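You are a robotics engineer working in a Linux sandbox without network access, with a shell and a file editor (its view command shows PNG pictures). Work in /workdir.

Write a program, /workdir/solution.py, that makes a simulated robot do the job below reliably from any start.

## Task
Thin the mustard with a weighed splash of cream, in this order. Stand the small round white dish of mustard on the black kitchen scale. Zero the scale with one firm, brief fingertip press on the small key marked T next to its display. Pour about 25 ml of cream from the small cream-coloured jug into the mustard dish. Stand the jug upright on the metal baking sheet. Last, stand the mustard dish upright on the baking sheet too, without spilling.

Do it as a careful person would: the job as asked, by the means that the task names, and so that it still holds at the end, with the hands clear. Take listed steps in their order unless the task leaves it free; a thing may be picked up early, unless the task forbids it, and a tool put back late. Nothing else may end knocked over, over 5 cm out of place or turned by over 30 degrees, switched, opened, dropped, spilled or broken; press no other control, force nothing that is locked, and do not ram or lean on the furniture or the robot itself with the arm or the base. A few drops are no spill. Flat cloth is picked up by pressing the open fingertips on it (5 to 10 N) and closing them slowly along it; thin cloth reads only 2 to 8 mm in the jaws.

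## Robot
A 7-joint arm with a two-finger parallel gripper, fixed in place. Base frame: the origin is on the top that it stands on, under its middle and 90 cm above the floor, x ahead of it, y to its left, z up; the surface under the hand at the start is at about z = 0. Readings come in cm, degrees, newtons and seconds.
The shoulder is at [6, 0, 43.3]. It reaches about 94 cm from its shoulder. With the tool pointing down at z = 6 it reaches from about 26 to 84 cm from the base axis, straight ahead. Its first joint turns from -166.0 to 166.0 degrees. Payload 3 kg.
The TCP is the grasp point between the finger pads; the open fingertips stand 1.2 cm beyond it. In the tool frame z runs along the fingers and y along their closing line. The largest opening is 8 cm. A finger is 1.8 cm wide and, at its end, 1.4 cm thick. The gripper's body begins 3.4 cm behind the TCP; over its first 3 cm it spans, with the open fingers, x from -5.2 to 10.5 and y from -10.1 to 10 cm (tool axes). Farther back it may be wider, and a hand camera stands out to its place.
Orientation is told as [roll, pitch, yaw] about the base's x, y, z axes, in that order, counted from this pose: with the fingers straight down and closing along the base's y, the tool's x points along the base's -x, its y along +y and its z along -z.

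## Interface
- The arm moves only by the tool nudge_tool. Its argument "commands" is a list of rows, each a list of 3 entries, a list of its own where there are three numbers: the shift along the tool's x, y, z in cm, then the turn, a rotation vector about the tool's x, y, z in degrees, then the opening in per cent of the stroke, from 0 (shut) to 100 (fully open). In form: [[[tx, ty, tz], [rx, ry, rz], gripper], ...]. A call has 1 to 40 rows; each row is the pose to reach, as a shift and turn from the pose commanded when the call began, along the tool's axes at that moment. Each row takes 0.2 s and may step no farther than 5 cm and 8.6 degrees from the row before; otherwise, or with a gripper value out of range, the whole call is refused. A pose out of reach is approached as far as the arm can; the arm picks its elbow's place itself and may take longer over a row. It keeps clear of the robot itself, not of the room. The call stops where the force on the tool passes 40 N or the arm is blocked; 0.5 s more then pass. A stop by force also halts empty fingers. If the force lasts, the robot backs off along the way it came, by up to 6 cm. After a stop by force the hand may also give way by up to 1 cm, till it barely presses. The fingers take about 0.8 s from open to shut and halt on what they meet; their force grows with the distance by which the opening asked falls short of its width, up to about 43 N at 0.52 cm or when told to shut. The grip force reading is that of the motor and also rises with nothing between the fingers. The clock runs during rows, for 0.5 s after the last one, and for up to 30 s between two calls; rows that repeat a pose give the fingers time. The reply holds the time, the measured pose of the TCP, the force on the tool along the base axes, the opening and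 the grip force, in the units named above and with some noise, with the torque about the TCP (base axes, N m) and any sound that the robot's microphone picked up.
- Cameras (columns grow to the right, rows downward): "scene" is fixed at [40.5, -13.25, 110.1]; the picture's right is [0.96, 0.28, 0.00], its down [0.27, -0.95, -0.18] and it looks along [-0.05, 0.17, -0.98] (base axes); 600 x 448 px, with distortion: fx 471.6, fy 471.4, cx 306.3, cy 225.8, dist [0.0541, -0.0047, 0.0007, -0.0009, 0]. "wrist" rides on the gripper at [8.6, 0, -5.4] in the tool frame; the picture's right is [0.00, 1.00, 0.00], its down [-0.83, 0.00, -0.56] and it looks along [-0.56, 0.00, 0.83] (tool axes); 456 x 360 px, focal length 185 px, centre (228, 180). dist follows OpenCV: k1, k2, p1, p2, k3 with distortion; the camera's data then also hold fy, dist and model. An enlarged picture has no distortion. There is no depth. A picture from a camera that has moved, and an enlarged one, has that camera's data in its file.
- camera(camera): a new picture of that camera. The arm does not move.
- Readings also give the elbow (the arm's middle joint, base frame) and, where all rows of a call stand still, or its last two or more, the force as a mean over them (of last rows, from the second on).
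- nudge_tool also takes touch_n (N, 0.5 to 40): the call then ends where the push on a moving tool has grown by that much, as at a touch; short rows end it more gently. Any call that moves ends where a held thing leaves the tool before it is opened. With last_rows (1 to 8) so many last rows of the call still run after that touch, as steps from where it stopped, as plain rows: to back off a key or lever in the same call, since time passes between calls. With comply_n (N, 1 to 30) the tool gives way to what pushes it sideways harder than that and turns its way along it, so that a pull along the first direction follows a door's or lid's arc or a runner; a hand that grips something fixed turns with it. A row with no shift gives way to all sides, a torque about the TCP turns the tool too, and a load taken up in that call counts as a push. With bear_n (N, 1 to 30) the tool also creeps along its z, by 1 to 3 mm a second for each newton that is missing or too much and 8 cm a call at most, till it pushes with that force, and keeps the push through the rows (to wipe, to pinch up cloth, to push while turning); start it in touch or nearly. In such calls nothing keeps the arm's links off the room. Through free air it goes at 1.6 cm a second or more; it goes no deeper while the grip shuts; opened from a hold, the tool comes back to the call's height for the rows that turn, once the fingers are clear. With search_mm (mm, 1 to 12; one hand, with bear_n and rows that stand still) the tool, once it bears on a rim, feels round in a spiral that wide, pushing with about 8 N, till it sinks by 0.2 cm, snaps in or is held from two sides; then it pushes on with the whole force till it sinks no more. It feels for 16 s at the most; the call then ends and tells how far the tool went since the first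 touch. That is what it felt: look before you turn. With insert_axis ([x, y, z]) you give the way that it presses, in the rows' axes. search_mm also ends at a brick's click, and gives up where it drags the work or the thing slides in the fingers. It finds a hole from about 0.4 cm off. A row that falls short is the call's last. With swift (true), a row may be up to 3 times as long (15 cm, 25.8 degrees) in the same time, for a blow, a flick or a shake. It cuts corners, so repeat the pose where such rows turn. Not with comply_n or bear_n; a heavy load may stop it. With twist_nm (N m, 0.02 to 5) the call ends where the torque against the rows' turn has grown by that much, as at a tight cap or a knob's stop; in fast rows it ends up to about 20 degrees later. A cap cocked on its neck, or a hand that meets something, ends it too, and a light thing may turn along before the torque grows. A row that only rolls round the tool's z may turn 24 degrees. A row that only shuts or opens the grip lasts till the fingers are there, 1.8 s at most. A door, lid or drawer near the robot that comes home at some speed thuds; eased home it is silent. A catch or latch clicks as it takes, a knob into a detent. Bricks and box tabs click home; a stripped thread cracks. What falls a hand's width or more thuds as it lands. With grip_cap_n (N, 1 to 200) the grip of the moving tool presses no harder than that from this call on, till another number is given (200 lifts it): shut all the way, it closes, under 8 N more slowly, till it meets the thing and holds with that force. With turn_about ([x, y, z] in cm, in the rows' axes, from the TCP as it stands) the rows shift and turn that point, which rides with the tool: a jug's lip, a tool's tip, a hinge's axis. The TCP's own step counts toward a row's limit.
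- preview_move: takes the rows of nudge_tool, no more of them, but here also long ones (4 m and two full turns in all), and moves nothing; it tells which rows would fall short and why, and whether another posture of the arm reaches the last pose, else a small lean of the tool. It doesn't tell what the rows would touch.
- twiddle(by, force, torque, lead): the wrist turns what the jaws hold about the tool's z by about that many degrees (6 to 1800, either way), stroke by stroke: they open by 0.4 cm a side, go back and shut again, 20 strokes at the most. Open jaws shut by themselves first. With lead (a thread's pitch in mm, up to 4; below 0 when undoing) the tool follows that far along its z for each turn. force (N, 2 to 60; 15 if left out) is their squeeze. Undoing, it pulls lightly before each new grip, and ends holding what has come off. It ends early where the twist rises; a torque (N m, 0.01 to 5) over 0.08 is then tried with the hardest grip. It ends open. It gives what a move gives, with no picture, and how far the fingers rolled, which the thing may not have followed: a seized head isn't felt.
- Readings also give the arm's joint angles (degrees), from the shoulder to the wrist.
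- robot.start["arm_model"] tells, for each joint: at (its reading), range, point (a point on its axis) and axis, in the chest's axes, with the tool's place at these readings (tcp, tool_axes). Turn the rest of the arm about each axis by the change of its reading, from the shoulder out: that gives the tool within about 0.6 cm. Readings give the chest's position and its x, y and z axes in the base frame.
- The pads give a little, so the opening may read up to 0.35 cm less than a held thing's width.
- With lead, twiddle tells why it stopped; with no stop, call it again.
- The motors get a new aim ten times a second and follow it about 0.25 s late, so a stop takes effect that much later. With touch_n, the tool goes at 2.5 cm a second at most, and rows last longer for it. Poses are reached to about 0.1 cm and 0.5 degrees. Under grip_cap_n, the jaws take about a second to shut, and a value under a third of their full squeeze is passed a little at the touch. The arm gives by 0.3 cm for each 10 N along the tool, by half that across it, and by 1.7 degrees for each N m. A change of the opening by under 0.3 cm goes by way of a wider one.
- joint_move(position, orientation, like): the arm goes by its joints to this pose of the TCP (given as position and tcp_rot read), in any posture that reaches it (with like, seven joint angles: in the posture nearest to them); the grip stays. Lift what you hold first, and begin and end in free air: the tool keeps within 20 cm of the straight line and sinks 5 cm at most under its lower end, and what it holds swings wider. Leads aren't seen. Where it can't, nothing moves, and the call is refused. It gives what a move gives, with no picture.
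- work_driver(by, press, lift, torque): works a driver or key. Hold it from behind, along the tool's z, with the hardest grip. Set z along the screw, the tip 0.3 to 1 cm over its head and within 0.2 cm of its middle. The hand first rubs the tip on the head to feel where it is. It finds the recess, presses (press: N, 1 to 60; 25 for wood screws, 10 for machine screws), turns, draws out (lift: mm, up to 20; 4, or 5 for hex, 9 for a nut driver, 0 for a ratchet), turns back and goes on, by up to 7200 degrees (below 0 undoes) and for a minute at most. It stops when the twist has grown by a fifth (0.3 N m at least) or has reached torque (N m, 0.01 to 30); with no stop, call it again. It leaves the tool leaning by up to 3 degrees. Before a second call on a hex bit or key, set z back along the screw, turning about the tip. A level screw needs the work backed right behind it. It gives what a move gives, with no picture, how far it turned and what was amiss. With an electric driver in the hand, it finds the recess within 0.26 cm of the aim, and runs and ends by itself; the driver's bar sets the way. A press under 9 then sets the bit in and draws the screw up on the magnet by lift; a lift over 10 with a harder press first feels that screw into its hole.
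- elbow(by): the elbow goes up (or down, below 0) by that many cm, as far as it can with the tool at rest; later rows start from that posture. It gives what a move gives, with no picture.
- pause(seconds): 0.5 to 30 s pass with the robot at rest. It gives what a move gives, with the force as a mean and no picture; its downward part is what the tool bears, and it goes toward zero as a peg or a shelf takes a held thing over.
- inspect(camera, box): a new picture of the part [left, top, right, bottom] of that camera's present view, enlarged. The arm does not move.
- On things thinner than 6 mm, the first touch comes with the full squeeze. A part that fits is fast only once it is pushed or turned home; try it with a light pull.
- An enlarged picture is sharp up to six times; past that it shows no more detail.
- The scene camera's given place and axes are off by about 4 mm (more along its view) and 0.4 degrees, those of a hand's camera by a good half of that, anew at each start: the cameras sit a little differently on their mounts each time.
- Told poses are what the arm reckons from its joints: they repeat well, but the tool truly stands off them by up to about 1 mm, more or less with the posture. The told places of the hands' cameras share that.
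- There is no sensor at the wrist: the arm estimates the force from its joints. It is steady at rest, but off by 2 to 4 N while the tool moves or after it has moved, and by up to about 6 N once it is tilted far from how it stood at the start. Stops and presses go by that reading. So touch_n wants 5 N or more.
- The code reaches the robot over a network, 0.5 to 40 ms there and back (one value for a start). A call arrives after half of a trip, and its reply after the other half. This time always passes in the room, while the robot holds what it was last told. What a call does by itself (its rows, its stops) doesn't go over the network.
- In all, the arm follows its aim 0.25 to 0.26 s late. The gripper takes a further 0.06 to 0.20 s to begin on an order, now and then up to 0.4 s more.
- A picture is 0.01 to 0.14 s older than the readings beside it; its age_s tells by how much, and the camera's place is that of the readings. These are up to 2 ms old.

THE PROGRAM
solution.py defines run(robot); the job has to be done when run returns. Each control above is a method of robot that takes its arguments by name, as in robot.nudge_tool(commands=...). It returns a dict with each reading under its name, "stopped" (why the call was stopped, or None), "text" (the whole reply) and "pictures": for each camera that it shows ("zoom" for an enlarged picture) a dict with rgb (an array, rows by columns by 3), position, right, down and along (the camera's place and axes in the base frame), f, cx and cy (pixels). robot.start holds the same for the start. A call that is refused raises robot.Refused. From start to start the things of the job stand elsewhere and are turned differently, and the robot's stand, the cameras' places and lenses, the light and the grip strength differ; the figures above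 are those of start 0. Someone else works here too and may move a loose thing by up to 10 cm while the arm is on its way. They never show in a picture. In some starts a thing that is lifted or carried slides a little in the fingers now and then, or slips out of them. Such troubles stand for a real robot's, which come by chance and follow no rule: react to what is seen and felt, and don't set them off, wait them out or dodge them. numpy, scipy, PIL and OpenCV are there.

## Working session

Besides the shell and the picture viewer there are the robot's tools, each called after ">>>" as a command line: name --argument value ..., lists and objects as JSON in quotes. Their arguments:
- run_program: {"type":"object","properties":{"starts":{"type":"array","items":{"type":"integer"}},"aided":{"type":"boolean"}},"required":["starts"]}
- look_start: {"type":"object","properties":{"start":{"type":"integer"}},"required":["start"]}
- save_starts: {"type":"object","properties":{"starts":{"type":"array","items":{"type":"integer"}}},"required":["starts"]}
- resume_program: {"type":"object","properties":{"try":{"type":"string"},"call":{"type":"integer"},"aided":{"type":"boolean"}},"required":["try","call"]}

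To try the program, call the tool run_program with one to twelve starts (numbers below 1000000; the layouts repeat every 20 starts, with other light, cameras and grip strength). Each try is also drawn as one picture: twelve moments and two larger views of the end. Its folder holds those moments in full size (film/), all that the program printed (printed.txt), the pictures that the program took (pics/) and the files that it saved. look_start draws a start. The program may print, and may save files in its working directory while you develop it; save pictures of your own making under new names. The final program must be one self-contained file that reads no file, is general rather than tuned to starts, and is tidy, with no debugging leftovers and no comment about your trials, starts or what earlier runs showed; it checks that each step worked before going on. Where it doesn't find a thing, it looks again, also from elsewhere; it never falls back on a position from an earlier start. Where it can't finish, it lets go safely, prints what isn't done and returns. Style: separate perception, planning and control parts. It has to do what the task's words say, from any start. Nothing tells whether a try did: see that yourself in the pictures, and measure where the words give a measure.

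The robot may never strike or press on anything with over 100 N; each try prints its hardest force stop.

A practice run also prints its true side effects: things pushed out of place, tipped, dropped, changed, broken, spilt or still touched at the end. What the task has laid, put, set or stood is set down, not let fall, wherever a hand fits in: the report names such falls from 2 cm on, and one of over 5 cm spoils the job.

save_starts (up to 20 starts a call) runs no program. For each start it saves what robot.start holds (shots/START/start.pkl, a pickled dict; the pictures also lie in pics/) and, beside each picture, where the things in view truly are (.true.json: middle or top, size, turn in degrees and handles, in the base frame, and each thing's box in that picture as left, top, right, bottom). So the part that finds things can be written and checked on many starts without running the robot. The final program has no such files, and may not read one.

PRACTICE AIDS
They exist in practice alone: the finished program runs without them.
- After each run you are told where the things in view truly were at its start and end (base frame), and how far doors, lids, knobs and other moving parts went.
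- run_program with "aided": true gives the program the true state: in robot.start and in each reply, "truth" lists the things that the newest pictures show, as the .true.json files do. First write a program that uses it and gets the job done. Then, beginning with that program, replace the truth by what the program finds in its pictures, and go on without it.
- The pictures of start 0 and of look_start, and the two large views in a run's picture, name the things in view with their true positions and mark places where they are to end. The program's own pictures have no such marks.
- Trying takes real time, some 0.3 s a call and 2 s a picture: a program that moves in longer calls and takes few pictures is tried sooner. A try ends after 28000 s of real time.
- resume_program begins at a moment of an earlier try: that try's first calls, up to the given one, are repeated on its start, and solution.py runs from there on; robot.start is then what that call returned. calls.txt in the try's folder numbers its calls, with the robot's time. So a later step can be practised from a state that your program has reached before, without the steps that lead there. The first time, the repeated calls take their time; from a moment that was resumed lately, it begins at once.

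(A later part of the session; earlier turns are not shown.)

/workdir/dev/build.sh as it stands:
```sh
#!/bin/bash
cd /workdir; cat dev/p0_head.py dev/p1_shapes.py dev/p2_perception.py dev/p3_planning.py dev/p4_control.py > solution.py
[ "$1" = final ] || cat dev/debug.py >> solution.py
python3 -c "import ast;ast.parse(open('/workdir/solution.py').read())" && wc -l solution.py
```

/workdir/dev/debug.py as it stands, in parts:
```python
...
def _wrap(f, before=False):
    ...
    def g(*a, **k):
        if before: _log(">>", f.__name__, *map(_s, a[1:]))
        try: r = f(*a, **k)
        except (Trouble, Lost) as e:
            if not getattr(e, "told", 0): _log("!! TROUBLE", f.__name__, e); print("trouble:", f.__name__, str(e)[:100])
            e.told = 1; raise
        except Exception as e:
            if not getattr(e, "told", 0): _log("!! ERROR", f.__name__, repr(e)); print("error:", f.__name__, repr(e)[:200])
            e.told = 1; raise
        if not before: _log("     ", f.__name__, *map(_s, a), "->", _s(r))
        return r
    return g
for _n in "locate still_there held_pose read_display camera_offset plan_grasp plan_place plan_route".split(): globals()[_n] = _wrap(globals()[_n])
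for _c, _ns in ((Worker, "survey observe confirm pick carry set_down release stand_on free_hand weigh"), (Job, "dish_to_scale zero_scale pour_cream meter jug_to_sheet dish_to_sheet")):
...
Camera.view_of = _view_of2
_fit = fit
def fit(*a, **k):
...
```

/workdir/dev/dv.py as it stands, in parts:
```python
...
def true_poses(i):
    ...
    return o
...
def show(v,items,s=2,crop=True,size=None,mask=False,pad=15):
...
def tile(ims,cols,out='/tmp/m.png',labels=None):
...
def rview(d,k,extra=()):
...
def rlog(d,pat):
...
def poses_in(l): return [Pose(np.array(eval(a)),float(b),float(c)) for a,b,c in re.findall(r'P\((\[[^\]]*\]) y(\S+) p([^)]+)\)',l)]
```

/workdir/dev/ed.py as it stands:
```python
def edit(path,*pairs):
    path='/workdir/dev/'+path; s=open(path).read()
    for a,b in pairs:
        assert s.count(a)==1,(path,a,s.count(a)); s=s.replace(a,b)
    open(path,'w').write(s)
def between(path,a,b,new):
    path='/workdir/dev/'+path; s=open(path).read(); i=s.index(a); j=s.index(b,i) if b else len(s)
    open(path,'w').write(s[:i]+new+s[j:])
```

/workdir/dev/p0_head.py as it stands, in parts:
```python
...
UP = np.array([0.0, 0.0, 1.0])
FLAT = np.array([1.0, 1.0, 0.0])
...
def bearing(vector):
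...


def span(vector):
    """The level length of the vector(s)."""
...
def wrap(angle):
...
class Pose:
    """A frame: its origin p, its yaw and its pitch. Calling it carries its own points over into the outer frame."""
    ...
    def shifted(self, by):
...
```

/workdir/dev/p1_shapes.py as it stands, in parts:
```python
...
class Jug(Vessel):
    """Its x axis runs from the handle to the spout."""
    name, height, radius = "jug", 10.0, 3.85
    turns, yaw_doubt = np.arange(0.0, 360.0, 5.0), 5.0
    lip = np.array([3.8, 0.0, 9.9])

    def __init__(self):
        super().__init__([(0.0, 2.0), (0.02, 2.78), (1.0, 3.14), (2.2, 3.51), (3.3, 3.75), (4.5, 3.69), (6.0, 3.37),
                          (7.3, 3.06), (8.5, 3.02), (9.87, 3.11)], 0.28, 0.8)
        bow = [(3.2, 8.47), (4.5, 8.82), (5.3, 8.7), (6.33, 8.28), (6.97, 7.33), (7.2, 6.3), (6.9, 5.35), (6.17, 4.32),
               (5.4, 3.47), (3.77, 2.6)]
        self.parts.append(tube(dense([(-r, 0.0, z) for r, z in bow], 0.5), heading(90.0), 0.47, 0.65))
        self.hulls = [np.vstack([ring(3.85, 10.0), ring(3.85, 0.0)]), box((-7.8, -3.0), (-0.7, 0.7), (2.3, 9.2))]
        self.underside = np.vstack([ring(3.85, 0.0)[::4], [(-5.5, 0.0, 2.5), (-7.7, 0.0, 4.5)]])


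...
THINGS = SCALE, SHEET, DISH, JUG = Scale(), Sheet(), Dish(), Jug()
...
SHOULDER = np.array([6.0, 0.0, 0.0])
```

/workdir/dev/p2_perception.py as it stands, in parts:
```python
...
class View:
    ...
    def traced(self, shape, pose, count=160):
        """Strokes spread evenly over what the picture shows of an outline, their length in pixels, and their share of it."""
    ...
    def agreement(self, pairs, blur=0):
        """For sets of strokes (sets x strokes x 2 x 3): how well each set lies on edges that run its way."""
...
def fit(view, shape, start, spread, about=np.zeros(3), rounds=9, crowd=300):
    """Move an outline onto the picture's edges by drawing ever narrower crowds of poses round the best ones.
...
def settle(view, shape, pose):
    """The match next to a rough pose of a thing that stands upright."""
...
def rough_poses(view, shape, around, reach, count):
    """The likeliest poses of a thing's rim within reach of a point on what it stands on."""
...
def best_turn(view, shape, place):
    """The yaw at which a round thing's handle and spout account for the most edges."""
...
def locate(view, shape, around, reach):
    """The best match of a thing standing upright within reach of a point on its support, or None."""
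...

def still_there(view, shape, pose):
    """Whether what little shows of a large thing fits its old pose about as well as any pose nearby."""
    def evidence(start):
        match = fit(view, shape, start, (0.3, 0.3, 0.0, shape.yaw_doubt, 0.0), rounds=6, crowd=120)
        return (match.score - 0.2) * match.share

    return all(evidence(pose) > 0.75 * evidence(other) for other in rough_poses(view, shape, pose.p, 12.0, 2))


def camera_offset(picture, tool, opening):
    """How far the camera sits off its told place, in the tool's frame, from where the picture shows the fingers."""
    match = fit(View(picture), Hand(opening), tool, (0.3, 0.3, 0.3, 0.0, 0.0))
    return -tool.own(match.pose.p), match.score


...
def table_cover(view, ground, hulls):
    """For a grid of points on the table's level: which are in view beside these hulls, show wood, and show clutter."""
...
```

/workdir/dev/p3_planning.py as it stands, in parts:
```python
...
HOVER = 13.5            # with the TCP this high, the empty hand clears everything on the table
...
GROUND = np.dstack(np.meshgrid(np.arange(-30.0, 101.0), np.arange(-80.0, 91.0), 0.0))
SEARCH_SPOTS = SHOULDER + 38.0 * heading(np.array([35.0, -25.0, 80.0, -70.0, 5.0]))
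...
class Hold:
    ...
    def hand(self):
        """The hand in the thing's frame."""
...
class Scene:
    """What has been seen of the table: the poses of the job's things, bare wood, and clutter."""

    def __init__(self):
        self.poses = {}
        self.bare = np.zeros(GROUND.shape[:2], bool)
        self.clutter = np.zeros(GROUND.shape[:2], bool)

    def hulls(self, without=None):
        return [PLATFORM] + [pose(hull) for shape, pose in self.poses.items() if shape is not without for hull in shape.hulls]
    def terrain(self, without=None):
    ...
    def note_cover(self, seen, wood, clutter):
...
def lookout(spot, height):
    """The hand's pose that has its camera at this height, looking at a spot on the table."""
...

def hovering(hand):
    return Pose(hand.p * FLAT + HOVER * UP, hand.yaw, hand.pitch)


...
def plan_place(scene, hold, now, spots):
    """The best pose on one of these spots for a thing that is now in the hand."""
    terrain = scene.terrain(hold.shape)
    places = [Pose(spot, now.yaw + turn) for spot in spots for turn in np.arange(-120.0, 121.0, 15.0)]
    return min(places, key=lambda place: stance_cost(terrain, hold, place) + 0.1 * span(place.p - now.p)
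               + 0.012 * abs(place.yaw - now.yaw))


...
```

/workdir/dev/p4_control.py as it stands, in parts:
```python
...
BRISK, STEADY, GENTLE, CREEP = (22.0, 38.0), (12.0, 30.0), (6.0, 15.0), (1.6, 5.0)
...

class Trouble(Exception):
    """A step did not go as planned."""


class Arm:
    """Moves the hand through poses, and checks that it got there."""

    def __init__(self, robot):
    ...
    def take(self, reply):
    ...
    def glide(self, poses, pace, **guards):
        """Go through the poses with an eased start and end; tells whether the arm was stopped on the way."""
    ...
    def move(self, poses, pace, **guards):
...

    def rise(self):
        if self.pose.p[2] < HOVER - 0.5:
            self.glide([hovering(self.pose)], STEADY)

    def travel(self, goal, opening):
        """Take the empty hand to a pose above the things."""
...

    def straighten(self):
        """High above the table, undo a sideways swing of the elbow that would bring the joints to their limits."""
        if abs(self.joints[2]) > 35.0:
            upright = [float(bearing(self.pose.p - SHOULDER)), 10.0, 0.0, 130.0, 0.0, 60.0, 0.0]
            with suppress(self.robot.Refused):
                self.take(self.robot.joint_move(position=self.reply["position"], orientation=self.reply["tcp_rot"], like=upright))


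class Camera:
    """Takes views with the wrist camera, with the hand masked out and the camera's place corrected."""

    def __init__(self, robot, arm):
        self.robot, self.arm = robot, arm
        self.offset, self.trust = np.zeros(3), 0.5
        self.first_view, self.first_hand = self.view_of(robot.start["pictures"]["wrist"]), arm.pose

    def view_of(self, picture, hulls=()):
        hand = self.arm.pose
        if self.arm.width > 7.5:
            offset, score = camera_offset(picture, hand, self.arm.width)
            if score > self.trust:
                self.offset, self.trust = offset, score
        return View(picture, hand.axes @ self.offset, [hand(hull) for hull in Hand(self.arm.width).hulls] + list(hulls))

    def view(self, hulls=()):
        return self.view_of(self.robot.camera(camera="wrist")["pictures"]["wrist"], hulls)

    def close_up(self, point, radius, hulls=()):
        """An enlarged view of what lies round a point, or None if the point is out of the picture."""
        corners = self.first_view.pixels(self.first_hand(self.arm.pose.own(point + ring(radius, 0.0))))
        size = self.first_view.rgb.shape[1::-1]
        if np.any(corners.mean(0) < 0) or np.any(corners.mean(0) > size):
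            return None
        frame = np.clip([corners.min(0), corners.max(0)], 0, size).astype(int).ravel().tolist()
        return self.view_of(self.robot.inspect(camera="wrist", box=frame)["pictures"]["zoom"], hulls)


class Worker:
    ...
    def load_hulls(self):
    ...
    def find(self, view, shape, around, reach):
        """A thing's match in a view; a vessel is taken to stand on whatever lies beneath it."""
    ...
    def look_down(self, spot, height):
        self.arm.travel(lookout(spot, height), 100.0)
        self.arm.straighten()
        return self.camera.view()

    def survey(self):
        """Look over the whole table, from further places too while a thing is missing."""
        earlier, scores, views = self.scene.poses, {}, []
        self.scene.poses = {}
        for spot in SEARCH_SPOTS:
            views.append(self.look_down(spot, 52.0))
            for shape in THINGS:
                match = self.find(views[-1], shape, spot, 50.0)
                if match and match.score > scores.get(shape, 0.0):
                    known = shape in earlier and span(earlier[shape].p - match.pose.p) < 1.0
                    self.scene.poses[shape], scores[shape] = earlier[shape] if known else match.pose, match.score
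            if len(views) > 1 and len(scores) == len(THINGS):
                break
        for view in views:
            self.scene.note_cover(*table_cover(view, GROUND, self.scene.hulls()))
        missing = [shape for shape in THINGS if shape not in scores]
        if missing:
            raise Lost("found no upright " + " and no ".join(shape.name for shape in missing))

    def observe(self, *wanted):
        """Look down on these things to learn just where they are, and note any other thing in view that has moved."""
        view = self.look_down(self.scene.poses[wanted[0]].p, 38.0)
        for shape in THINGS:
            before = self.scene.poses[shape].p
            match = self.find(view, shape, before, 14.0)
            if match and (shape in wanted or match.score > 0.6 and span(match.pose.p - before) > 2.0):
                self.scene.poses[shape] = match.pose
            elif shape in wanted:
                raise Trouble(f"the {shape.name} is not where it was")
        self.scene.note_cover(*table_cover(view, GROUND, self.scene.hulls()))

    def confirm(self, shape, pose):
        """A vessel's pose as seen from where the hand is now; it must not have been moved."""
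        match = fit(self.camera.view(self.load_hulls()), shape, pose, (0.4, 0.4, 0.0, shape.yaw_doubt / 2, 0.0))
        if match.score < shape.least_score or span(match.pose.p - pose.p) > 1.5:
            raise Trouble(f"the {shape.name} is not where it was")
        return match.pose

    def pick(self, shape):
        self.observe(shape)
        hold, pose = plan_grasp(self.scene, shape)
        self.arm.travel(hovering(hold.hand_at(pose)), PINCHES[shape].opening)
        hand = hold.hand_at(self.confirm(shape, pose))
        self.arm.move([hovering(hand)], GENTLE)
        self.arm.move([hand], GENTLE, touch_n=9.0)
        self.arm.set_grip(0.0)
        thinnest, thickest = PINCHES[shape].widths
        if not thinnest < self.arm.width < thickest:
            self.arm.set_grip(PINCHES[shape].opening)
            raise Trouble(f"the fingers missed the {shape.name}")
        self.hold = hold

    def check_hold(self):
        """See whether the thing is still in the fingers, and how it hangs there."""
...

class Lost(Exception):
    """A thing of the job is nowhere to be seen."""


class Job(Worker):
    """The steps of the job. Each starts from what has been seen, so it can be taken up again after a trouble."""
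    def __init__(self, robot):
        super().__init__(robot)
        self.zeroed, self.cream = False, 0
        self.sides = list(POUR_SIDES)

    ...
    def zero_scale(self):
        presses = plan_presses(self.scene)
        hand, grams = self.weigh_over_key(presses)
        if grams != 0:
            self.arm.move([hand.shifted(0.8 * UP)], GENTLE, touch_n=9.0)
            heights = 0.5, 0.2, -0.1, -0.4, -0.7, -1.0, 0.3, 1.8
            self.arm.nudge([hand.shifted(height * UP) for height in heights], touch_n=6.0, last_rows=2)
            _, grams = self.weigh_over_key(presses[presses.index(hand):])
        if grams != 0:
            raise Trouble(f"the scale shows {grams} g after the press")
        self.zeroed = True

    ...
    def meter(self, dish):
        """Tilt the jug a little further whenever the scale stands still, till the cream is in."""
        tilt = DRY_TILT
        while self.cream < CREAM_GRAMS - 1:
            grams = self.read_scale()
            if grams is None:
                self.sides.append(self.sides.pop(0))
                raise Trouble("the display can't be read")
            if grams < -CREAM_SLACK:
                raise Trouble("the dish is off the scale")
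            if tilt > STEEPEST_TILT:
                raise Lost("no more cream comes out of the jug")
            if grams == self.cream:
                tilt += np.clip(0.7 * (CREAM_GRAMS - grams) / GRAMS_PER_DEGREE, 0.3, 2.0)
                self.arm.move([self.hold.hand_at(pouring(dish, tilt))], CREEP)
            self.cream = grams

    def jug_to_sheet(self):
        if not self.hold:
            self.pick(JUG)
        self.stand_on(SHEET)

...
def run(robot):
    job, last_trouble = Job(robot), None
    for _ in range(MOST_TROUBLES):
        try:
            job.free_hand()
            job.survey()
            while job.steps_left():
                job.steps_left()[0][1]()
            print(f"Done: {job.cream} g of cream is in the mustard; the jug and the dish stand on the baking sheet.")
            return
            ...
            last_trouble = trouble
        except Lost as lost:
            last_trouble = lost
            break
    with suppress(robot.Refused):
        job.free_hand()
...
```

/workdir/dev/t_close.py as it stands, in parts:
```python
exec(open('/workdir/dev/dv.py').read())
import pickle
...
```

```bash
cd /workdir; cat > /tmp/e.py <<'E'
exec(open('/workdir/dev/ed.py').read())
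between('p2_perception.py','def still_there(','def camera_offset(','''def still_there(view, shape, pose):
    """Whether what little shows of a large thing fits its old pose, and fits no other pose nearby clearly better."""
    old = settle(view, shape, pose)
    others = (settle(view, shape, other) for other in rough_poses(view, shape, pose.p, 12.0, 2))
    return old.score > shape.least_score and not any(
        other.score > old.score + 0.1 and span(other.pose.p - old.pose.p) > 2.0 for other in others)


''')
edit('p4_control.py',
('''class Trouble(Exception):
    """A step did not go as planned."""
''','''class Trouble(Exception):
    """A step did not go as planned."""


class DeadEnd(Exception):
    """The job can't be finished."""
'''),
('''class Lost(Exception):
    """A thing of the job is nowhere to be seen."""


''',''),
('''    def rise(self):
        if self.pose.p[2] < HOVER - 0.5:
            self.glide([hovering(self.pose)], STEADY)
''','''    def rise(self, height=HOVER):
        if self.pose.p[2] < height - 0.5:
            self.glide([hovering(self.pose, height)], STEADY)
'''),
('raise Lost("found no','raise DeadEnd("found no'),('raise Lost("no more','raise DeadEnd("no more'),
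('''        except Lost as lost:
            last_trouble = lost
''','''        except DeadEnd as dead_end:
            last_trouble = dead_end
'''))
between('p4_control.py','    def straighten(','class Camera','''    def soar(self, goal):
        """Take the open hand to a pose high above the table, and get the arm out of any twisted posture on the way."""
        if abs(self.joints[4]) > 90.0:
            self.rise(30.0)
            self.straighten(goal)
        self.travel(goal, 100.0)
        if abs(self.joints[2]) > 35.0 or abs(self.joints[4]) > 60.0:
            self.straighten(goal)

    def straighten(self, goal):
        """Go to a pose by the joints, to end with the elbow up and the wrist straight."""
        upright = [float(bearing(goal.p - SHOULDER)), 10.0, 0.0, 130.0, 0.0, 60.0, 0.0]
        orientation = Rotation.from_matrix(goal.axes).as_euler("xyz", degrees=True)
        with suppress(self.robot.Refused):
            self.take(self.robot.joint_move(position=goal.p.tolist(), orientation=orientation.tolist(), like=upright))


''')
edit('p4_control.py',('''        self.arm.travel(lookout(spot, height), 100.0)
        self.arm.straighten()
''','''        self.arm.soar(lookout(spot, height))
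'''))
edit('p3_planning.py',('''def hovering(hand):
    return Pose(hand.p * FLAT + HOVER * UP,''','''def hovering(hand, height=HOVER):
    return Pose(hand.p * FLAT + height * UP,'''))
between('p4_control.py','    def survey(','    def observe(','''    def survey(self):
        """Look over the whole table, from further places too while a thing is missing."""
        earlier, scores, views = dict(self.scene.poses), {}, []
        for spot in SEARCH_SPOTS:
            views.append(self.look_down(spot, 52.0))
            for shape in THINGS:
                match = self.find(views[-1], shape, spot, 50.0)
                if match and match.score > scores.get(shape, 0.0):
                    known = shape in earlier and span(earlier[shape].p - match.pose.p) < 1.0
                    self.scene.poses[shape], scores[shape] = earlier[shape] if known else match.pose, match.score
            if len(views) > 1 and len(scores) == len(THINGS):
                break
        self.scene.poses = {shape: self.scene.poses[shape] for shape in scores}
        for view in views:
            self.scene.note_cover(*table_cover(view, GROUND, self.scene.hulls()))
        missing = [shape for shape in THINGS if shape not in scores]
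        if missing:
            raise DeadEnd("found no upright " + " and no ".join(shape.name for shape in missing))

''')
edit('debug.py',('(Trouble, Lost)','(Trouble, DeadEnd)'))
E
python3 /tmp/e.py; dev/build.sh; grep -n "joint_move\|elbow" runs/010_start50/calls.txt | head; sed -n '/^ *9[0-9] /p' runs/010_start50/calls.txt | head -3; awk '$2>157 && $2<163' runs/010_start50/calls.txt | cut -c1-150
```

```text
1261 solution.py
4:4 13.2 s joint_move
42:42 77.6 s joint_move
52:52 103.0 s joint_move
75 157.1 s nudge_tool
76 157.1 s camera
77 158.8 s nudge_tool
78 160.3 s nudge_tool
79 162.5 s nudge_tool
```

```bash
cd /workdir; cat > /tmp/t3.py <<'E'
exec(open('/workdir/dev/dv.py').read())
from multiprocessing import Pool
import os
# regression: all logged locate calls, new settle vs logged result
cases=[]
for d in sorted(glob.glob('runs/010_*')):
    n=int(d.split('start')[1])
    for k,l in rlog(d,'locate view'):
        if 'baking' not in l: cases.append((d,n,k,l))
print(len(cases))
SH={s.name:s for s in THINGS}
def one(c):
    d,n,k,l=c; v,h=rview(d,k)
    m=re.search(r'locate view (.*?) (\[[^\]]*\]) (\S+)',l); sh=SH[m.group(1)]; around=np.array(eval(m.group(2))); reach=float(m.group(3))
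    t=time.process_time(); r=locate(v,sh,around,reach); t=time.process_time()-t
    old=poses_in(l); old=old[0] if old else None
    if (old is None)!=(r is None) or (r and (span(r.pose.p-old.p)>0.3 or abs(wrap(r.pose.yaw-old.yaw))>3)):
        print(n,k,l.strip()[12:],' NOW ',r and (np.round(r.pose.p,1),round(r.pose.yaw),round(r.score,2),round(r.share,2)),flush=True)
    return t
with Pool(2) as P: R=P.map(one,cases,chunksize=5)
print(np.mean(R),np.max(R))
E
time OMP_NUM_THREADS=1 python3 /tmp/t3.py
```

```text
384
40 59 mustard dish [37.13, 21.8, 0.0] 50.00 -> M(P([57.7, 16.4, 0.0] y0 p0) s0.62 sh1.00)  NOW  (array([57.7, 17.6,  0. ]), 0, 0.59, np.float64(1.0))
43 3 jug [20.37, 27.65, 0.0] 14.00 -> M(P([20.5, 27.8, 0.0] y187 p0) s0.73 sh0.89)  NOW  (array([20.5, 27.7,  0. ]), 176, 0.62, np.float64(0.89))
57 63 mustard dish [55.47, -24.77, 1.8] 14.00 -> M(P([55.4, -25.2, 1.8] y0 p0) s0.62 sh1.00)  NOW  (array([ 55.3, -25.5,   1.8]), 0, 0.65, np.float64(1.0))
0.6248995698229167 2.3670737389999985
real	2m3.427s
user	3m58.221s
sys	0m6.093s
```

```bash
cd /workdir; cat > /tmp/t4.py <<'E'
exec(open('/workdir/dev/dv.py').read())
v,h=rview('runs/010_start43',3); T=true_poses(43)['jug']; print(T.p,T.yaw)
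for rp in rough_poses(v,JUG,np.array([20.37,27.65,0]),14,4):
    m=settle(v,JUG,rp); print('rough',rp.p,'->',m.pose.p,m.pose.yaw,m.score)
    if m.score>0.3:
        g=[]
        for t in np.arange(160,215,2.5):
            P=Pose(m.pose.p,t); pairs,length,_=v.traced(JUG,P); g.append((t,round(float((v.agreement(P(pairs)[None],1)[0]-0.15)*length))))
        print(g)
        b=best_turn(v,JUG,m.pose.p); print(b.yaw)
        for d in (0,-10,10,5):
            r=settle(v,JUG,Pose(b.p,b.yaw+d)); print(d,r.pose.p,r.pose.yaw,r.score)
t=time.time(); best_turn(v,JUG,T.p); print(time.time()-t)
tile([show(v,[(JUG,Pose(np.array([20.5,27.8,0]),y))],size=420) for y in (176,187)],2)
E
python3 /tmp/t4.py
```

```text
[20.6439387  27.87210433  0.        ] -173.0
rough [20.37 27.65  0.  ] -> [20.45538617 27.74843028  0.        ] 0.48884330969836665 0.600038409406509
[(np.float64(160.0), 93), (np.float64(162.5), 96), (np.float64(165.0), 96), (np.float64(167.5), 109), (np.float64(170.0), 116), (np.float64(172.5), 132), (np.float64(175.0), 136), (np.float64(177.5), 118), (np.float64(180.0), 109), (np.float64(182.5), 112), (np.float64(185.0), 135), (np.float64(187.5), 157), (np.float64(190.0), 129), (np.float64(192.5), 105), (np.float64(195.0), 101), (np.float64(197.5), 118), (np.float64(200.0), 120), (np.float64(202.5), 119), (np.float64(205.0), 110), (np.float64(207.5), 105), (np.float64(210.0), 96), (np.float64(212.5), 101)]
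175.0
0 [20.50045232 27.7288465   0.        ] 175.8447210283383 0.6231082150900018
-10 [20.50006729 27.72835521  0.        ] 175.79732971599876 0.6227162547474865
10 [20.48535227 27.75609258  0.        ] 187.16755342644794 0.7313287649956963
5 [20.48518673 27.75633289  0.        ] 187.18503573852817 0.7306883681054496
rough [24.37 28.9   0.  ] -> [24.01590832 28.88960785  0.        ] -2.712973012464624 0.3140028178133224
[(np.float64(160.0), 19), (np.float64(162.5), 28), (np.float64(165.0), 33), (np.float64(167.5), 32), (np.float64(170.0), 35), (np.float64(172.5), 38), (np.float64(175.0), 24), (np.float64(177.5), 26), (np.float64(180.0), 34), (np.float64(182.5), 31), (np.float64(185.0), 25), (np.float64(187.5), 30), (np.float64(190.0), 18), (np.float64(192.5), 13), (np.float64(195.0), 28), (np.float64(197.5), 30), (np.float64(200.0), 45), (np.float64(202.5), 50), (np.float64(205.0), 45), (np.float64(207.5), 47), (np.float64(210.0), 46), (np.float64(212.5), 50)]
40.0
0 [23.71625869 28.74228759  0.        ] 39.4766142884478 0.3409112539505176
-10 [23.72314427 28.7418099   0.        ] 39.42174176642214 0.3408503070467477
10 [23.69098445 28.69610923  0.        ] 49.710040481325635 0.3503206173378577
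5 [23.74703868 28.73668713  0.        ] 43.11755090285926 0.3607942078491863
rough [26.87 35.15  0.  ] -> [26.21465835 34.74967275  0.        ] -15.141776751900451 0.1396321580631942
rough [26.62 29.4   0.  ] -> [26.98206943 29.37053403  0.        ] -12.306687249659651 0.2196208936302499
0.09816980361938477
```

View /tmp/m.png

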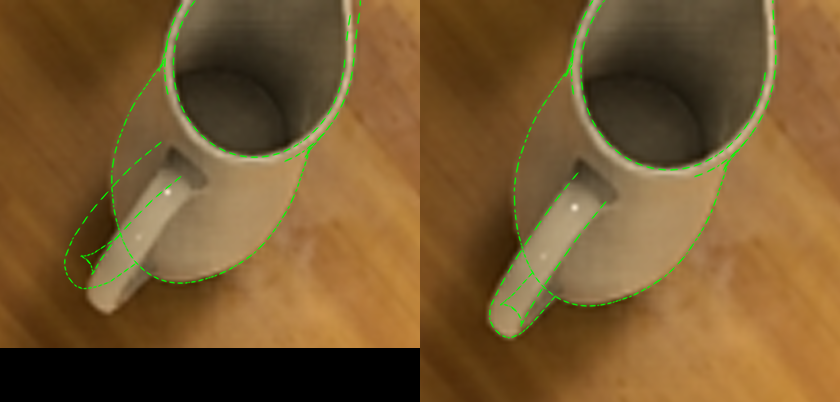

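```bash
cd /workdir; cat > /tmp/e.py <<'E'
exec(open('/workdir/dev/ed.py').read())
edit('p1_shapes.py',('turns, yaw_doubt = np.arange(0.0, 360.0, 5.0), 5.0','turns, yaw_doubt = np.arange(0.0, 360.0, 2.0), 3.0'))
edit('p2_perception.py',('''def still_there(''','''def close_match(view, shape, pose):
    """A vessel's match next to its known pose, in a view from close by. A handle may be off by its own width."""
    return max((fit(view, shape, Pose(pose.p, pose.yaw + turn), (0.4, 0.4, 0.0, shape.yaw_doubt, 0.0))
                for turn in np.unique(shape.yaw_doubt * np.array([-3.5, 0.0, 3.5]))), key=lambda match: match.score)


def still_there('''))
edit('p4_control.py',('match = fit(self.camera.view(self.load_hulls()), shape, pose, (0.4, 0.4, 0.0, shape.yaw_doubt / 2, 0.0))','match = close_match(self.camera.view(self.load_hulls()), shape, pose)'))
between('debug.py','_fit = fit','_ch = ','')
edit('debug.py',('"locate still_there','"locate close_match still_there'))
E
python3 /tmp/e.py; dev/build.sh
cat > /tmp/t5.py <<'E'
exec(open('/workdir/dev/dv.py').read())
for d in sorted(glob.glob('runs/010_*')):
    for k,l in rlog(d,'^ +confirm jug'):
        v,h=rview(d,k); a,b=poses_in(l)
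        r=[close_match(v,JUG,Pose(a.p,a.yaw+t)) for t in (0,11,-11)]
        print(d[-2:],k,l.split('->')[1],' '.join('%.0f %.2f e%.2f'%(m.pose.yaw,m.score,span(m.pose.p-b.p)) for m in r))
E
python3 /tmp/t5.py;  sed -i 's/if .baking. not in l/if "view jug" in l/' /tmp/t3.py; OMP_NUM_THREADS=1 python3 /tmp/t3.py
```

```text
1261 solution.py
40 17  M(P([23.5, 21.0, 0.0] y-29 p0) s0.76 sh0.88) -29 0.76 e0.04 -29 0.76 e0.04 -29 0.76 e0.04
42 29  M(P([16.2, 31.4, 0.0] y98 p0) s0.73 sh0.91) 98 0.73 e0.04 98 0.73 e0.04 98 0.73 e0.04
43 17  M(P([20.6, 27.8, 0.0] y187 p0) s0.81 sh0.92) 187 0.81 e0.06 187 0.81 e0.06 187 0.81 e0.06
44 18  M(P([15.6, 43.8, 0.0] y304 p0) s0.66 sh0.91) 304 0.66 e0.05 304 0.66 e0.05 304 0.66 e0.05
46 17  M(P([25.6, 12.8, 0.0] y-72 p0) s0.75 sh0.88) -72 0.75 e0.06 -72 0.75 e0.06 -72 0.76 e0.06
47 16  M(P([53.3, 5.6, 0.0] y-71 p0) s0.72 sh0.92) -71 0.72 e0.05 -71 0.72 e0.05 -71 0.72 e0.05
49 17  M(P([28.4, 32.8, 0.0] y76 p0) s0.77 sh0.90) 76 0.77 e0.04 76 0.77 e0.04 76 0.77 e0.04
50 17  M(P([14.3, 29.3, 0.0] y-43 p0) s0.72 sh0.95) -42 0.72 e0.08 -43 0.72 e0.04 -42 0.72 e0.08
50 21  M(P([13.5, 30.1, 0.0] y-43 p0) s0.75 sh0.94) -43 0.75 e0.06 -43 0.75 e0.06 -43 0.75 e0.06
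52 17  M(P([15.3, 40.1, 0.0] y-22 p0) s0.80 sh0.94) -22 0.80 e0.05 -22 0.80 e0.05 -22 0.79 e0.04
53 17  M(P([48.0, 5.5, 0.0] y48 p0) s0.63 sh0.93) 48 0.63 e0.06 48 0.63 e0.06 48 0.63 e0.06
54 17  M(P([9.6, 34.7, 0.0] y20 p0) s0.81 sh0.91) 20 0.81 e0.03 20 0.81 e0.03 20 0.81 e0.03
57 18  M(P([46.5, -4.6, 0.0] y-61 p0) s0.73 sh0.92) -61 0.73 e0.05 -61 0.73 e0.05 -61 0.73 e0.05
130
0.6737269163384617 1.4756084139999999
```

```bash
cd /workdir; cat > /tmp/e.py <<'E'
exec(open('/workdir/dev/ed.py').read())
edit('p3_planning.py',
('''    terrain = scene.terrain(hold.shape)
    places''','''    terrain = scene.terrain()
    places'''),
('''    terrain = scene.terrain(hold.shape)
    midway''','''    terrain = scene.terrain()
    midway'''),
('"""What has been seen of the table: the poses of the job\'s things, bare wood, and clutter."""','"""What has been seen of the table: the poses of the job\'s things that stand on it, bare wood, and clutter."""'))
edit('p4_control.py',
('''            raise Trouble(f"the fingers missed the {shape.name}")
        self.hold = hold
''','''            raise Trouble(f"the fingers missed the {shape.name}")
        self.hold = hold
        del self.scene.poses[shape]
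'''),
('self.zeroed, self.cream = False, 0','self.pressed, self.zeroed, self.cream = False, False, 0'),
('''        if grams != 0:
            self.arm.move([hand.shifted(0.8''','''        if grams == 0 and not self.pressed:
            raise Trouble("the scale doesn't feel the dish")
        if grams != 0:
            self.arm.move([hand.shifted(0.8'''),
('''touch_n=6.0, last_rows=2)
''','''touch_n=6.0, last_rows=2)
            self.pressed = True
'''),
('        if not self.hold:\n','        if self.hold is None:\n'))
E
python3 /tmp/e.py; dev/build.sh; grep -n "poses\[" dev/p3_planning.py dev/p4_control.py | cut -c1-170
```

```text
1265 solution.py
dev/p3_planning.py:122:        self.bare &= widened(height_map([self.poses[shape](hull) for hull in shape.hulls]), 10) == 0
dev/p3_planning.py:127:                bool(np.all(np.abs(self.poses[support].own(point) - support.floor)[:2] < support.floor_size / 2 - margin)))
dev/p3_planning.py:130:        return shape in self.poses and self.over(self.poses[shape].p, support, 3.5)
dev/p3_planning.py:139:            return self.poses[SCALE](SCALE.floor + [[2.0, 0.0, 0.0]])
dev/p3_planning.py:140:        spots = self.poses[SHEET](box((-8.0, 8.0), (-3.0, 0.0, 3.0), (SHEET.floor[2],)))
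dev/p3_planning.py:141:        room = span(spots - self.poses[JUG if shape is DISH else DISH].p)
dev/p3_planning.py:196:    terrain, pose, pinch = scene.terrain(shape), scene.poses[shape], PINCHES[shape]
dev/p3_planning.py:236:    terrain, scale = scene.terrain(), scene.poses[SCALE]
dev/p3_planning.py:244:    dish = scene.poses[DISH].p
dev/p3_planning.py:245:    yaw = wound(scene.poses[SCALE].yaw + side, dish)
dev/p4_control.py:65:        goal = poses[-1]
dev/p4_control.py:171:                    self.scene.poses[shape], scores[shape] = earlier[shape] if known else match.pose, match.score
dev/p4_control.py:174:        self.scene.poses = {shape: self.scene.poses[shape] for shape in scores}
dev/p4_control.py:183:        view = self.look_down(self.scene.poses[wanted[0]].p, 38.0)
dev/p4_control.py:185:            before = self.scene.poses[shape].p
dev/p4_control.py:188:                self.scene.poses[shape] = match.pose
dev/p4_control.py:213:        del self.scene.poses[shape]
dev/p4_control.py:249:        self.scene.poses[self.hold.shape] = Pose(self.scene.under(self.load.p), self.load.yaw)
dev/p4_control.py:259:        if support not in self.doubted and not still_there(self.camera.view(self.load_hulls()), support, self.scene.poses[support]):
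dev/p4_control.py:285:        scale = self.scene.poses[SCALE]
dev/p4_control.py:357:            dish = Pose(self.confirm(DISH, self.scene.poses[DISH]).p, waiting.yaw)
```

>>> run_program --starts '[50,41,45,48,51,55,58,59]'

```text
start 50: the program ran to its end; ended at 473 s after 257 calls; force stops 0; side effects: milk jug tipped; whisk was pushed out of place; picture: runs/011_start50/film.png
truly, at the start (base frame, cm): mustard dish middle [65.8, 27.0, 1.6], turned -93.0 degrees; kitchen scale pan top [54.8, 12.0, 1.8], turned -90.0 degrees; kitchen scale tare button middle [44.4, 6.5, 1.9], slid to -0.0 (shut 0.0, open 0.2); milk jug middle [13.0, 30.6, 5.0], turned 138.0 degrees; baking sheet top [48.5, -14.5, 0.4], turned 0.0 degrees; small glass bowl middle [31.4, 50.8, 2.3], turned -90.0 degrees; rectangular dish middle [27.3, 70.3, 3.4], turned -90.0 degrees; zucchini stick middle [61.9, 51.0, 1.9], turned -110.0 degrees
truly, at the end (base frame, cm): mustard dish middle [56.8, 11.7, 3.4], turned -92.0 degrees; kitchen scale pan top [54.8, 12.0, 1.8], turned -90.0 degrees; kitchen scale tare button middle [44.4, 6.5, 1.9], slid to -0.0 (shut 0.0, open 0.2); milk jug middle [33.6, 25.9, 4.8], turned -105.0 degrees; baking sheet top [52.9, -13.2, 0.4], turned 4.0 degrees; kitchen scale middle [53.0, 12.0, 0.9], turned -90.0 degrees
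truly, parts that move: kitchen scale tare button slides from 0 (shut) to 2 (open) mm: -0 at the start, -0 to -0 on the way, -0 at the end
trouble: carry the jug has slid in the fingers
trouble: carry the jug has slid in the fingers
trouble: set_down the jug would not stand
trouble: stand_on the baking sheet is not where it was
trouble: survey found no upright jug
Stopped, as found no upright jug. Not done: stand the jug on the baking sheet; stand the dish on the baking sheet.

start 41: the program ran to its end; ended at 235 s after 162 calls; force stops 0; side effects: none; picture: runs/011_start41/film.png
truly, at the start (base frame, cm): mustard dish middle [43.3, 47.5, 1.6], turned -96.0 degrees; kitchen scale pan top [54.8, 17.0, 1.8], turned -90.0 degrees; kitchen scale tare button middle [44.4, 11.5, 1.9], slid to -0.0 (shut 0.0, open 0.2); milk jug middle [13.3, 33.4, 5.0], turned -174.0 degrees; baking sheet top [48.5, -9.5, 0.4], turned 0.0 degrees; kitchen scale middle [53.0, 17.0, 0.9], turned -90.0 degrees; spoon middle [24.5, 11.5, 0.9], turned 6.0 degrees; teaspoon middle [22.5, 7.0, 0.7], turned -2.0 degrees
truly, at the end (base frame, cm): mustard dish middle [40.4, -9.4, 2.0], turned -128.0 degrees; kitchen scale pan top [54.8, 17.0, 1.8], turned -90.0 degrees; kitchen scale tare button middle [44.4, 11.5, 1.9], slid to -0.0 (shut 0.0, open 0.2); milk jug middle [55.3, -8.0, 5.4], turned -122.0 degrees; baking sheet top [48.5, -9.5, 0.4], turned 0.0 degrees; baking sheet middle [48.5, -9.5, 0.9], turned 0.0 degrees; whisk middle [25.0, -10.5, 2.7], turned -87.0 degrees; kitchen scale middle [53.0, 17.0, 0.9], turned -90.0 degrees; tongs middle [18.9, -11.2, 1.5], turned -92.0 degrees; teaspoon middle [22.5, 7.0, 0.7], turned -2.0 degrees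; spoon middle [24.5, 11.5, 0.9], turned 6.0 degrees
truly, parts that move: kitchen scale tare button slides from 0 (shut) to 2 (open) mm: -0 at the start, -0 to -0 on the way, -0 at the end
Done: 25 g of cream is in the mustard; the jug and the dish stand on the baking sheet.

start 45: the program ran to its end; ended at 354 s after 207 calls; force stops 0; side effects: none; picture: runs/011_start45/film.png
truly, at the start (base frame, cm): mustard dish middle [54.2, 35.0, 1.6], turned -177.0 degrees; kitchen scale pan top [54.8, 17.0, 1.8], turned -90.0 degrees; kitchen scale tare button middle [44.4, 11.5, 1.9], slid to -0.0 (shut 0.0, open 0.2); milk jug middle [40.7, 43.2, 5.0], turned 134.0 degrees; baking sheet top [48.5, -9.5, 0.4], turned 0.0 degrees; kitchen scale middle [53.0, 17.0, 0.9], turned -90.0 degrees; spoon middle [24.5, 11.5, 0.9], turned 6.0 degrees; zucchini stick middle [61.9, 56.0, 1.9], turned -110.0 degrees; small glass bowl middle [31.4, 55.8, 2.3], turned -90.0 degrees; zucchini stick middle [70.9, 49.8, 1.9], turned -116.0 degrees; teaspoon middle [22.5, 7.0, 0.7], turned -2.0 degrees; zucchini stick middle [72.5, 52.8, 1.8], turned -117.0 degrees; zucchini stick middle [63.4, 60.3, 2.1], turned -106.0 degrees
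truly, at the end (base frame, cm): mustard dish middle [40.2, -9.5, 2.0], turned 159.0 degrees; kitchen scale pan top [54.8, 17.0, 1.8], turned -90.0 degrees; kitchen scale tare button middle [44.4, 11.5, 1.9], slid to -0.0 (shut 0.0, open 0.2); milk jug middle [55.1, -7.8, 5.4], turned -121.0 degrees; baking sheet top [48.5, -9.5, 0.4], turned 0.0 degrees; baking sheet middle [48.5, -9.5, 0.9], turned 0.0 degrees; whisk middle [25.0, -10.5, 2.7], turned -87.0 degrees; kitchen scale middle [53.0, 17.0, 0.9], turned -90.0 degrees; tongs middle [18.9, -11.2, 1.5], turned -92.0 degrees; teaspoon middle [22.5, 7.0, 0.7], turned -2.0 degrees; spoon middle [24.5, 11.5, 0.9], turned 6.0 degrees
truly, parts that move: kitchen scale tare button slides from 0 (shut) to 2 (open) mm: -0 at the start, -0 to -0 on the way, -0 at the end
trouble: pour_cream the arm fell short of its aim
trouble: carry the mustard dish slipped out of the fingers
Done: 25 g of cream is in the mustard; the jug and the dish stand on the baking sheet.

start 48: the program ran to its end; ended at 248 s after 158 calls; force stops 0; side effects: none; picture: runs/011_start48/film.png
truly, at the start (base frame, cm): mustard dish middle [39.4, 43.2, 1.6], turned 44.0 degrees; kitchen scale pan top [54.8, 17.0, 1.8], turned -90.0 degrees; kitchen scale tare button middle [44.4, 11.5, 1.9], slid to -0.0 (shut 0.0, open 0.2); milk jug middle [15.9, 39.5, 5.0], turned 106.0 degrees; baking sheet top [51.3, -13.8, 0.4], turned 175.0 degrees; kitchen scale middle [53.0, 17.0, 0.9], turned -90.0 degrees; spoon middle [24.5, 11.5, 0.9], turned 6.0 degrees; teaspoon middle [22.5, 7.0, 0.7], turned -2.0 degrees; whisk middle [25.0, -10.5, 2.7], turned -87.0 degrees; baking sheet middle [51.3, -13.8, 0.9],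 turned 175.0 degrees
truly, at the end (base frame, cm): mustard dish middle [59.5, -11.5, 2.0], turned -46.0 degrees; kitchen scale pan top [54.8, 17.0, 1.8], turned -90.0 degrees; kitchen scale tare button middle [44.4, 11.5, 1.9], slid to -0.0 (shut 0.0, open 0.2); milk jug middle [42.3, -11.8, 5.4], turned -122.0 degrees; baking sheet top [51.3, -13.8, 0.4], turned 175.0 degrees; baking sheet middle [51.3, -13.8, 0.9], turned 175.0 degrees; whisk middle [25.0, -10.5, 2.7], turned -87.0 degrees; kitchen scale middle [53.0, 17.0, 0.9], turned -90.0 degrees; tongs middle [18.9, -11.2, 1.5], turned -92.0 degrees; teaspoon middle [22.5, 7.0, 0.7], turned -2.0 degrees; spoon middle [24.5, 11.5, 0.9], turned 6.0 degrees
truly, parts that move: kitchen scale tare button slides from 0 (shut) to 2 (open) mm: -0 at the start, -0 to -0 on the way, -0 at the end
Done: 25 g of cream is in the mustard; the jug and the dish stand on the baking sheet.

start 51: the program ran to its end; ended at 231 s after 163 calls; force stops 0; side effects: none; picture: runs/011_start51/film.png
truly, at the start (base frame, cm): mustard dish middle [55.8, 40.3, 1.6], turned -30.0 degrees; kitchen scale pan top [54.8, 22.0, 1.8], turned -90.0 degrees; kitchen scale tare button middle [44.4, 16.5, 1.9], slid to -0.0 (shut 0.0, open 0.2); milk jug middle [19.4, 41.0, 5.0], turned -100.0 degrees; baking sheet top [48.5, -4.5, 0.4], turned 0.0 degrees; spoon middle [24.5, 16.5, 0.9], turned 6.0 degrees; kitchen scale middle [53.0, 22.0, 0.9], turned -90.0 degrees; teaspoon middle [22.5, 12.0, 0.7], turned -2.0 degrees; small glass bowl middle [31.4, 60.8, 2.3], turned -90.0 degrees; whisk middle [25.0, -5.5, 2.7], turned -87.0 degrees
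truly, at the end (base frame, cm): mustard dish middle [40.8, -4.5, 2.0], turned -47.0 degrees; kitchen scale pan top [54.8, 22.0, 1.8], turned -90.0 degrees; kitchen scale tare button middle [44.4, 16.5, 1.9], slid to -0.0 (shut 0.0, open 0.2); milk jug middle [54.1, -1.3, 5.4], turned 178.0 degrees; baking sheet top [48.5, -4.5, 0.4], turned 0.0 degrees; baking sheet middle [48.5, -4.5, 0.9], turned 0.0 degrees; whisk middle [25.0, -5.5, 2.7], turned -87.0 degrees; kitchen scale middle [53.0, 22.0, 0.9], turned -90.0 degrees; tongs middle [18.9, -6.2, 1.5], turned -92.0 degrees; teaspoon middle [22.5, 12.0, 0.7], turned -2.0 degrees; spoon middle [24.5, 16.5, 0.9], turned 6.0 degrees
truly, parts that move: kitchen scale tare button slides from 0 (shut) to 2 (open) mm: -0 at the start, -0 to -0 on the way, -0 at the end
Done: 25 g of cream is in the mustard; the jug and the dish stand on the baking sheet.

start 55: the program ran to its end; ended at 224 s after 147 calls; force stops 0; side effects: none; picture: runs/011_start55/film.png
truly, at the start (base frame, cm): mustard dish middle [51.3, 35.6, 1.6], turned 21.0 degrees; kitchen scale pan top [54.8, 17.0, 1.8], turned -90.0 degrees; kitchen scale tare button middle [44.4, 11.5, 1.9], slid to -0.0 (shut 0.0, open 0.2); milk jug middle [29.2, 27.4, 5.0], turned 48.0 degrees; baking sheet top [48.5, -9.5, 0.4], turned 0.0 degrees; kitchen scale middle [53.0, 17.0, 0.9], turned -90.0 degrees; baking sheet middle [48.5, -9.5, 0.9], turned 0.0 degrees; spoon middle [24.5, 11.5, 0.9], turned 6.0 degrees; teaspoon middle [22.5, 7.0, 0.7], turned -2.0 degrees; whisk middle [25.0, -10.5, 2.7], turned -87.0 degrees
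truly, at the end (base frame, cm): mustard dish middle [40.6, -9.6, 2.0], turned -12.0 degrees; kitchen scale pan top [54.8, 17.0, 1.8], turned -90.0 degrees; kitchen scale tare button middle [44.4, 11.5, 1.9], slid to -0.0 (shut 0.0, open 0.2); milk jug middle [55.4, -8.0, 5.4], turned -122.0 degrees; baking sheet top [48.5, -9.5, 0.4], turned 0.0 degrees; baking sheet middle [48.5, -9.5, 0.9], turned 0.0 degrees; whisk middle [25.0, -10.5, 2.7], turned -87.0 degrees; kitchen scale middle [53.0, 17.0, 0.9], turned -90.0 degrees; tongs middle [18.9, -11.2, 1.5], turned -92.0 degrees; teaspoon middle [22.5, 7.0, 0.7], turned -2.0 degrees; spoon middle [24.5, 11.5, 0.9], turned 6.0 degrees
truly, parts that move: kitchen scale tare button slides from 0 (shut) to 2 (open) mm: -0 at the start, -0 to -0 on the way, -0 at the end
Done: 25 g of cream is in the mustard; the jug and the dish stand on the baking sheet.

start 58: the program ran to its end; ended at 324 s after 185 calls; force stops 0; side effects: none; picture: runs/011_start58/film.png
truly, at the start (base frame, cm): mustard dish middle [53.6, 38.3, 1.6], turned 156.0 degrees; kitchen scale pan top [54.8, 22.0, 1.8], turned -90.0 degrees; kitchen scale tare button middle [44.4, 16.5, 1.9], slid to -0.0 (shut 0.0, open 0.2); milk jug middle [39.9, 43.1, 5.0], turned 137.0 degrees; baking sheet top [48.5, -4.5, 0.4], turned 0.0 degrees; baking sheet middle [48.5, -4.5, 0.9], turned 0.0 degrees; kitchen scale middle [53.0, 22.0, 0.9], turned -90.0 degrees; whisk middle [25.0, -5.5, 2.7], turned -87.0 degrees; spoon middle [24.5, 16.5, 0.9], turned 6.0 degrees; teaspoon middle [22.5, 12.0, 0.7], turned -2.0 degrees
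truly, at the end (base frame, cm): mustard dish middle [41.1, -4.7, 2.0], turned 124.0 degrees; kitchen scale pan top [54.8, 22.0, 1.8], turned -90.0 degrees; kitchen scale tare button middle [44.4, 16.5, 1.9], slid to -0.0 (shut 0.0, open 0.2); milk jug middle [55.3, -3.1, 5.4], turned -122.0 degrees; baking sheet top [48.5, -4.5, 0.4], turned 0.0 degrees
truly, parts that move: kitchen scale tare button slides from 0 (shut) to 2 (open) mm: -0 at the start, -0 to -0 on the way, -0 at the end
trouble: carry stopped in row 7: the held thing left the tool; the commanded pose is now the measured one
trouble: carry the mustard dish slipped out of the fingers
trouble: set_down the mustard dish slipped out of the fingers
Done: 25 g of cream is in the mustard; the jug and the dish stand on the baking sheet.

start 59: the program ran to its end; ended at 229 s after 151 calls; force stops 0; side effects: none; picture: runs/011_start59/film.png
truly, at the start (base frame, cm): mustard dish middle [50.0, 32.6, 1.6], turned 84.0 degrees; kitchen scale pan top [54.8, 17.0, 1.8], turned -90.0 degrees; kitchen scale tare button middle [44.4, 11.5, 1.9], slid to -0.0 (shut 0.0, open 0.2); milk jug middle [27.8, 29.8, 5.0], turned 34.0 degrees; baking sheet top [48.5, -9.5, 0.4], turned 0.0 degrees; kitchen scale middle [53.0, 17.0, 0.9], turned -90.0 degrees; spoon middle [24.5, 11.5, 0.9], turned 6.0 degrees; zucchini stick middle [61.9, 56.0, 1.9], turned -110.0 degrees; small glass bowl middle [31.4, 55.8, 2.3], turned -90.0 degrees; zucchini stick middle [70.9, 49.8, 1.9], turned -116.0 degrees
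truly, at the end (base frame, cm): mustard dish middle [40.4, -9.5, 2.0], turned 56.0 degrees; kitchen scale pan top [54.8, 17.0, 1.8], turned -90.0 degrees; kitchen scale tare button middle [44.4, 11.5, 1.9], slid to -0.0 (shut 0.0, open 0.2); milk jug middle [55.3, -8.2, 5.4], turned -122.0 degrees; baking sheet top [48.5, -9.5, 0.4], turned 0.0 degrees; baking sheet middle [48.5, -9.5, 0.9], turned 0.0 degrees; whisk middle [25.0, -10.5, 2.7], turned -87.0 degrees; kitchen scale middle [53.0, 17.0, 0.9], turned -90.0 degrees; tongs middle [18.9, -11.2, 1.5], turned -92.0 degrees; teaspoon middle [22.5, 7.0, 0.7], turned -2.0 degrees; spoon middle [24.5, 11.5, 0.9], turned 6.0 degrees
truly, parts that move: kitchen scale tare button slides from 0 (shut) to 2 (open) mm: -0 at the start, -0 to -0 on the way, -0 at the end
Done: 26 g of cream is in the mustard; the jug and the dish stand on the baking sheet.
```

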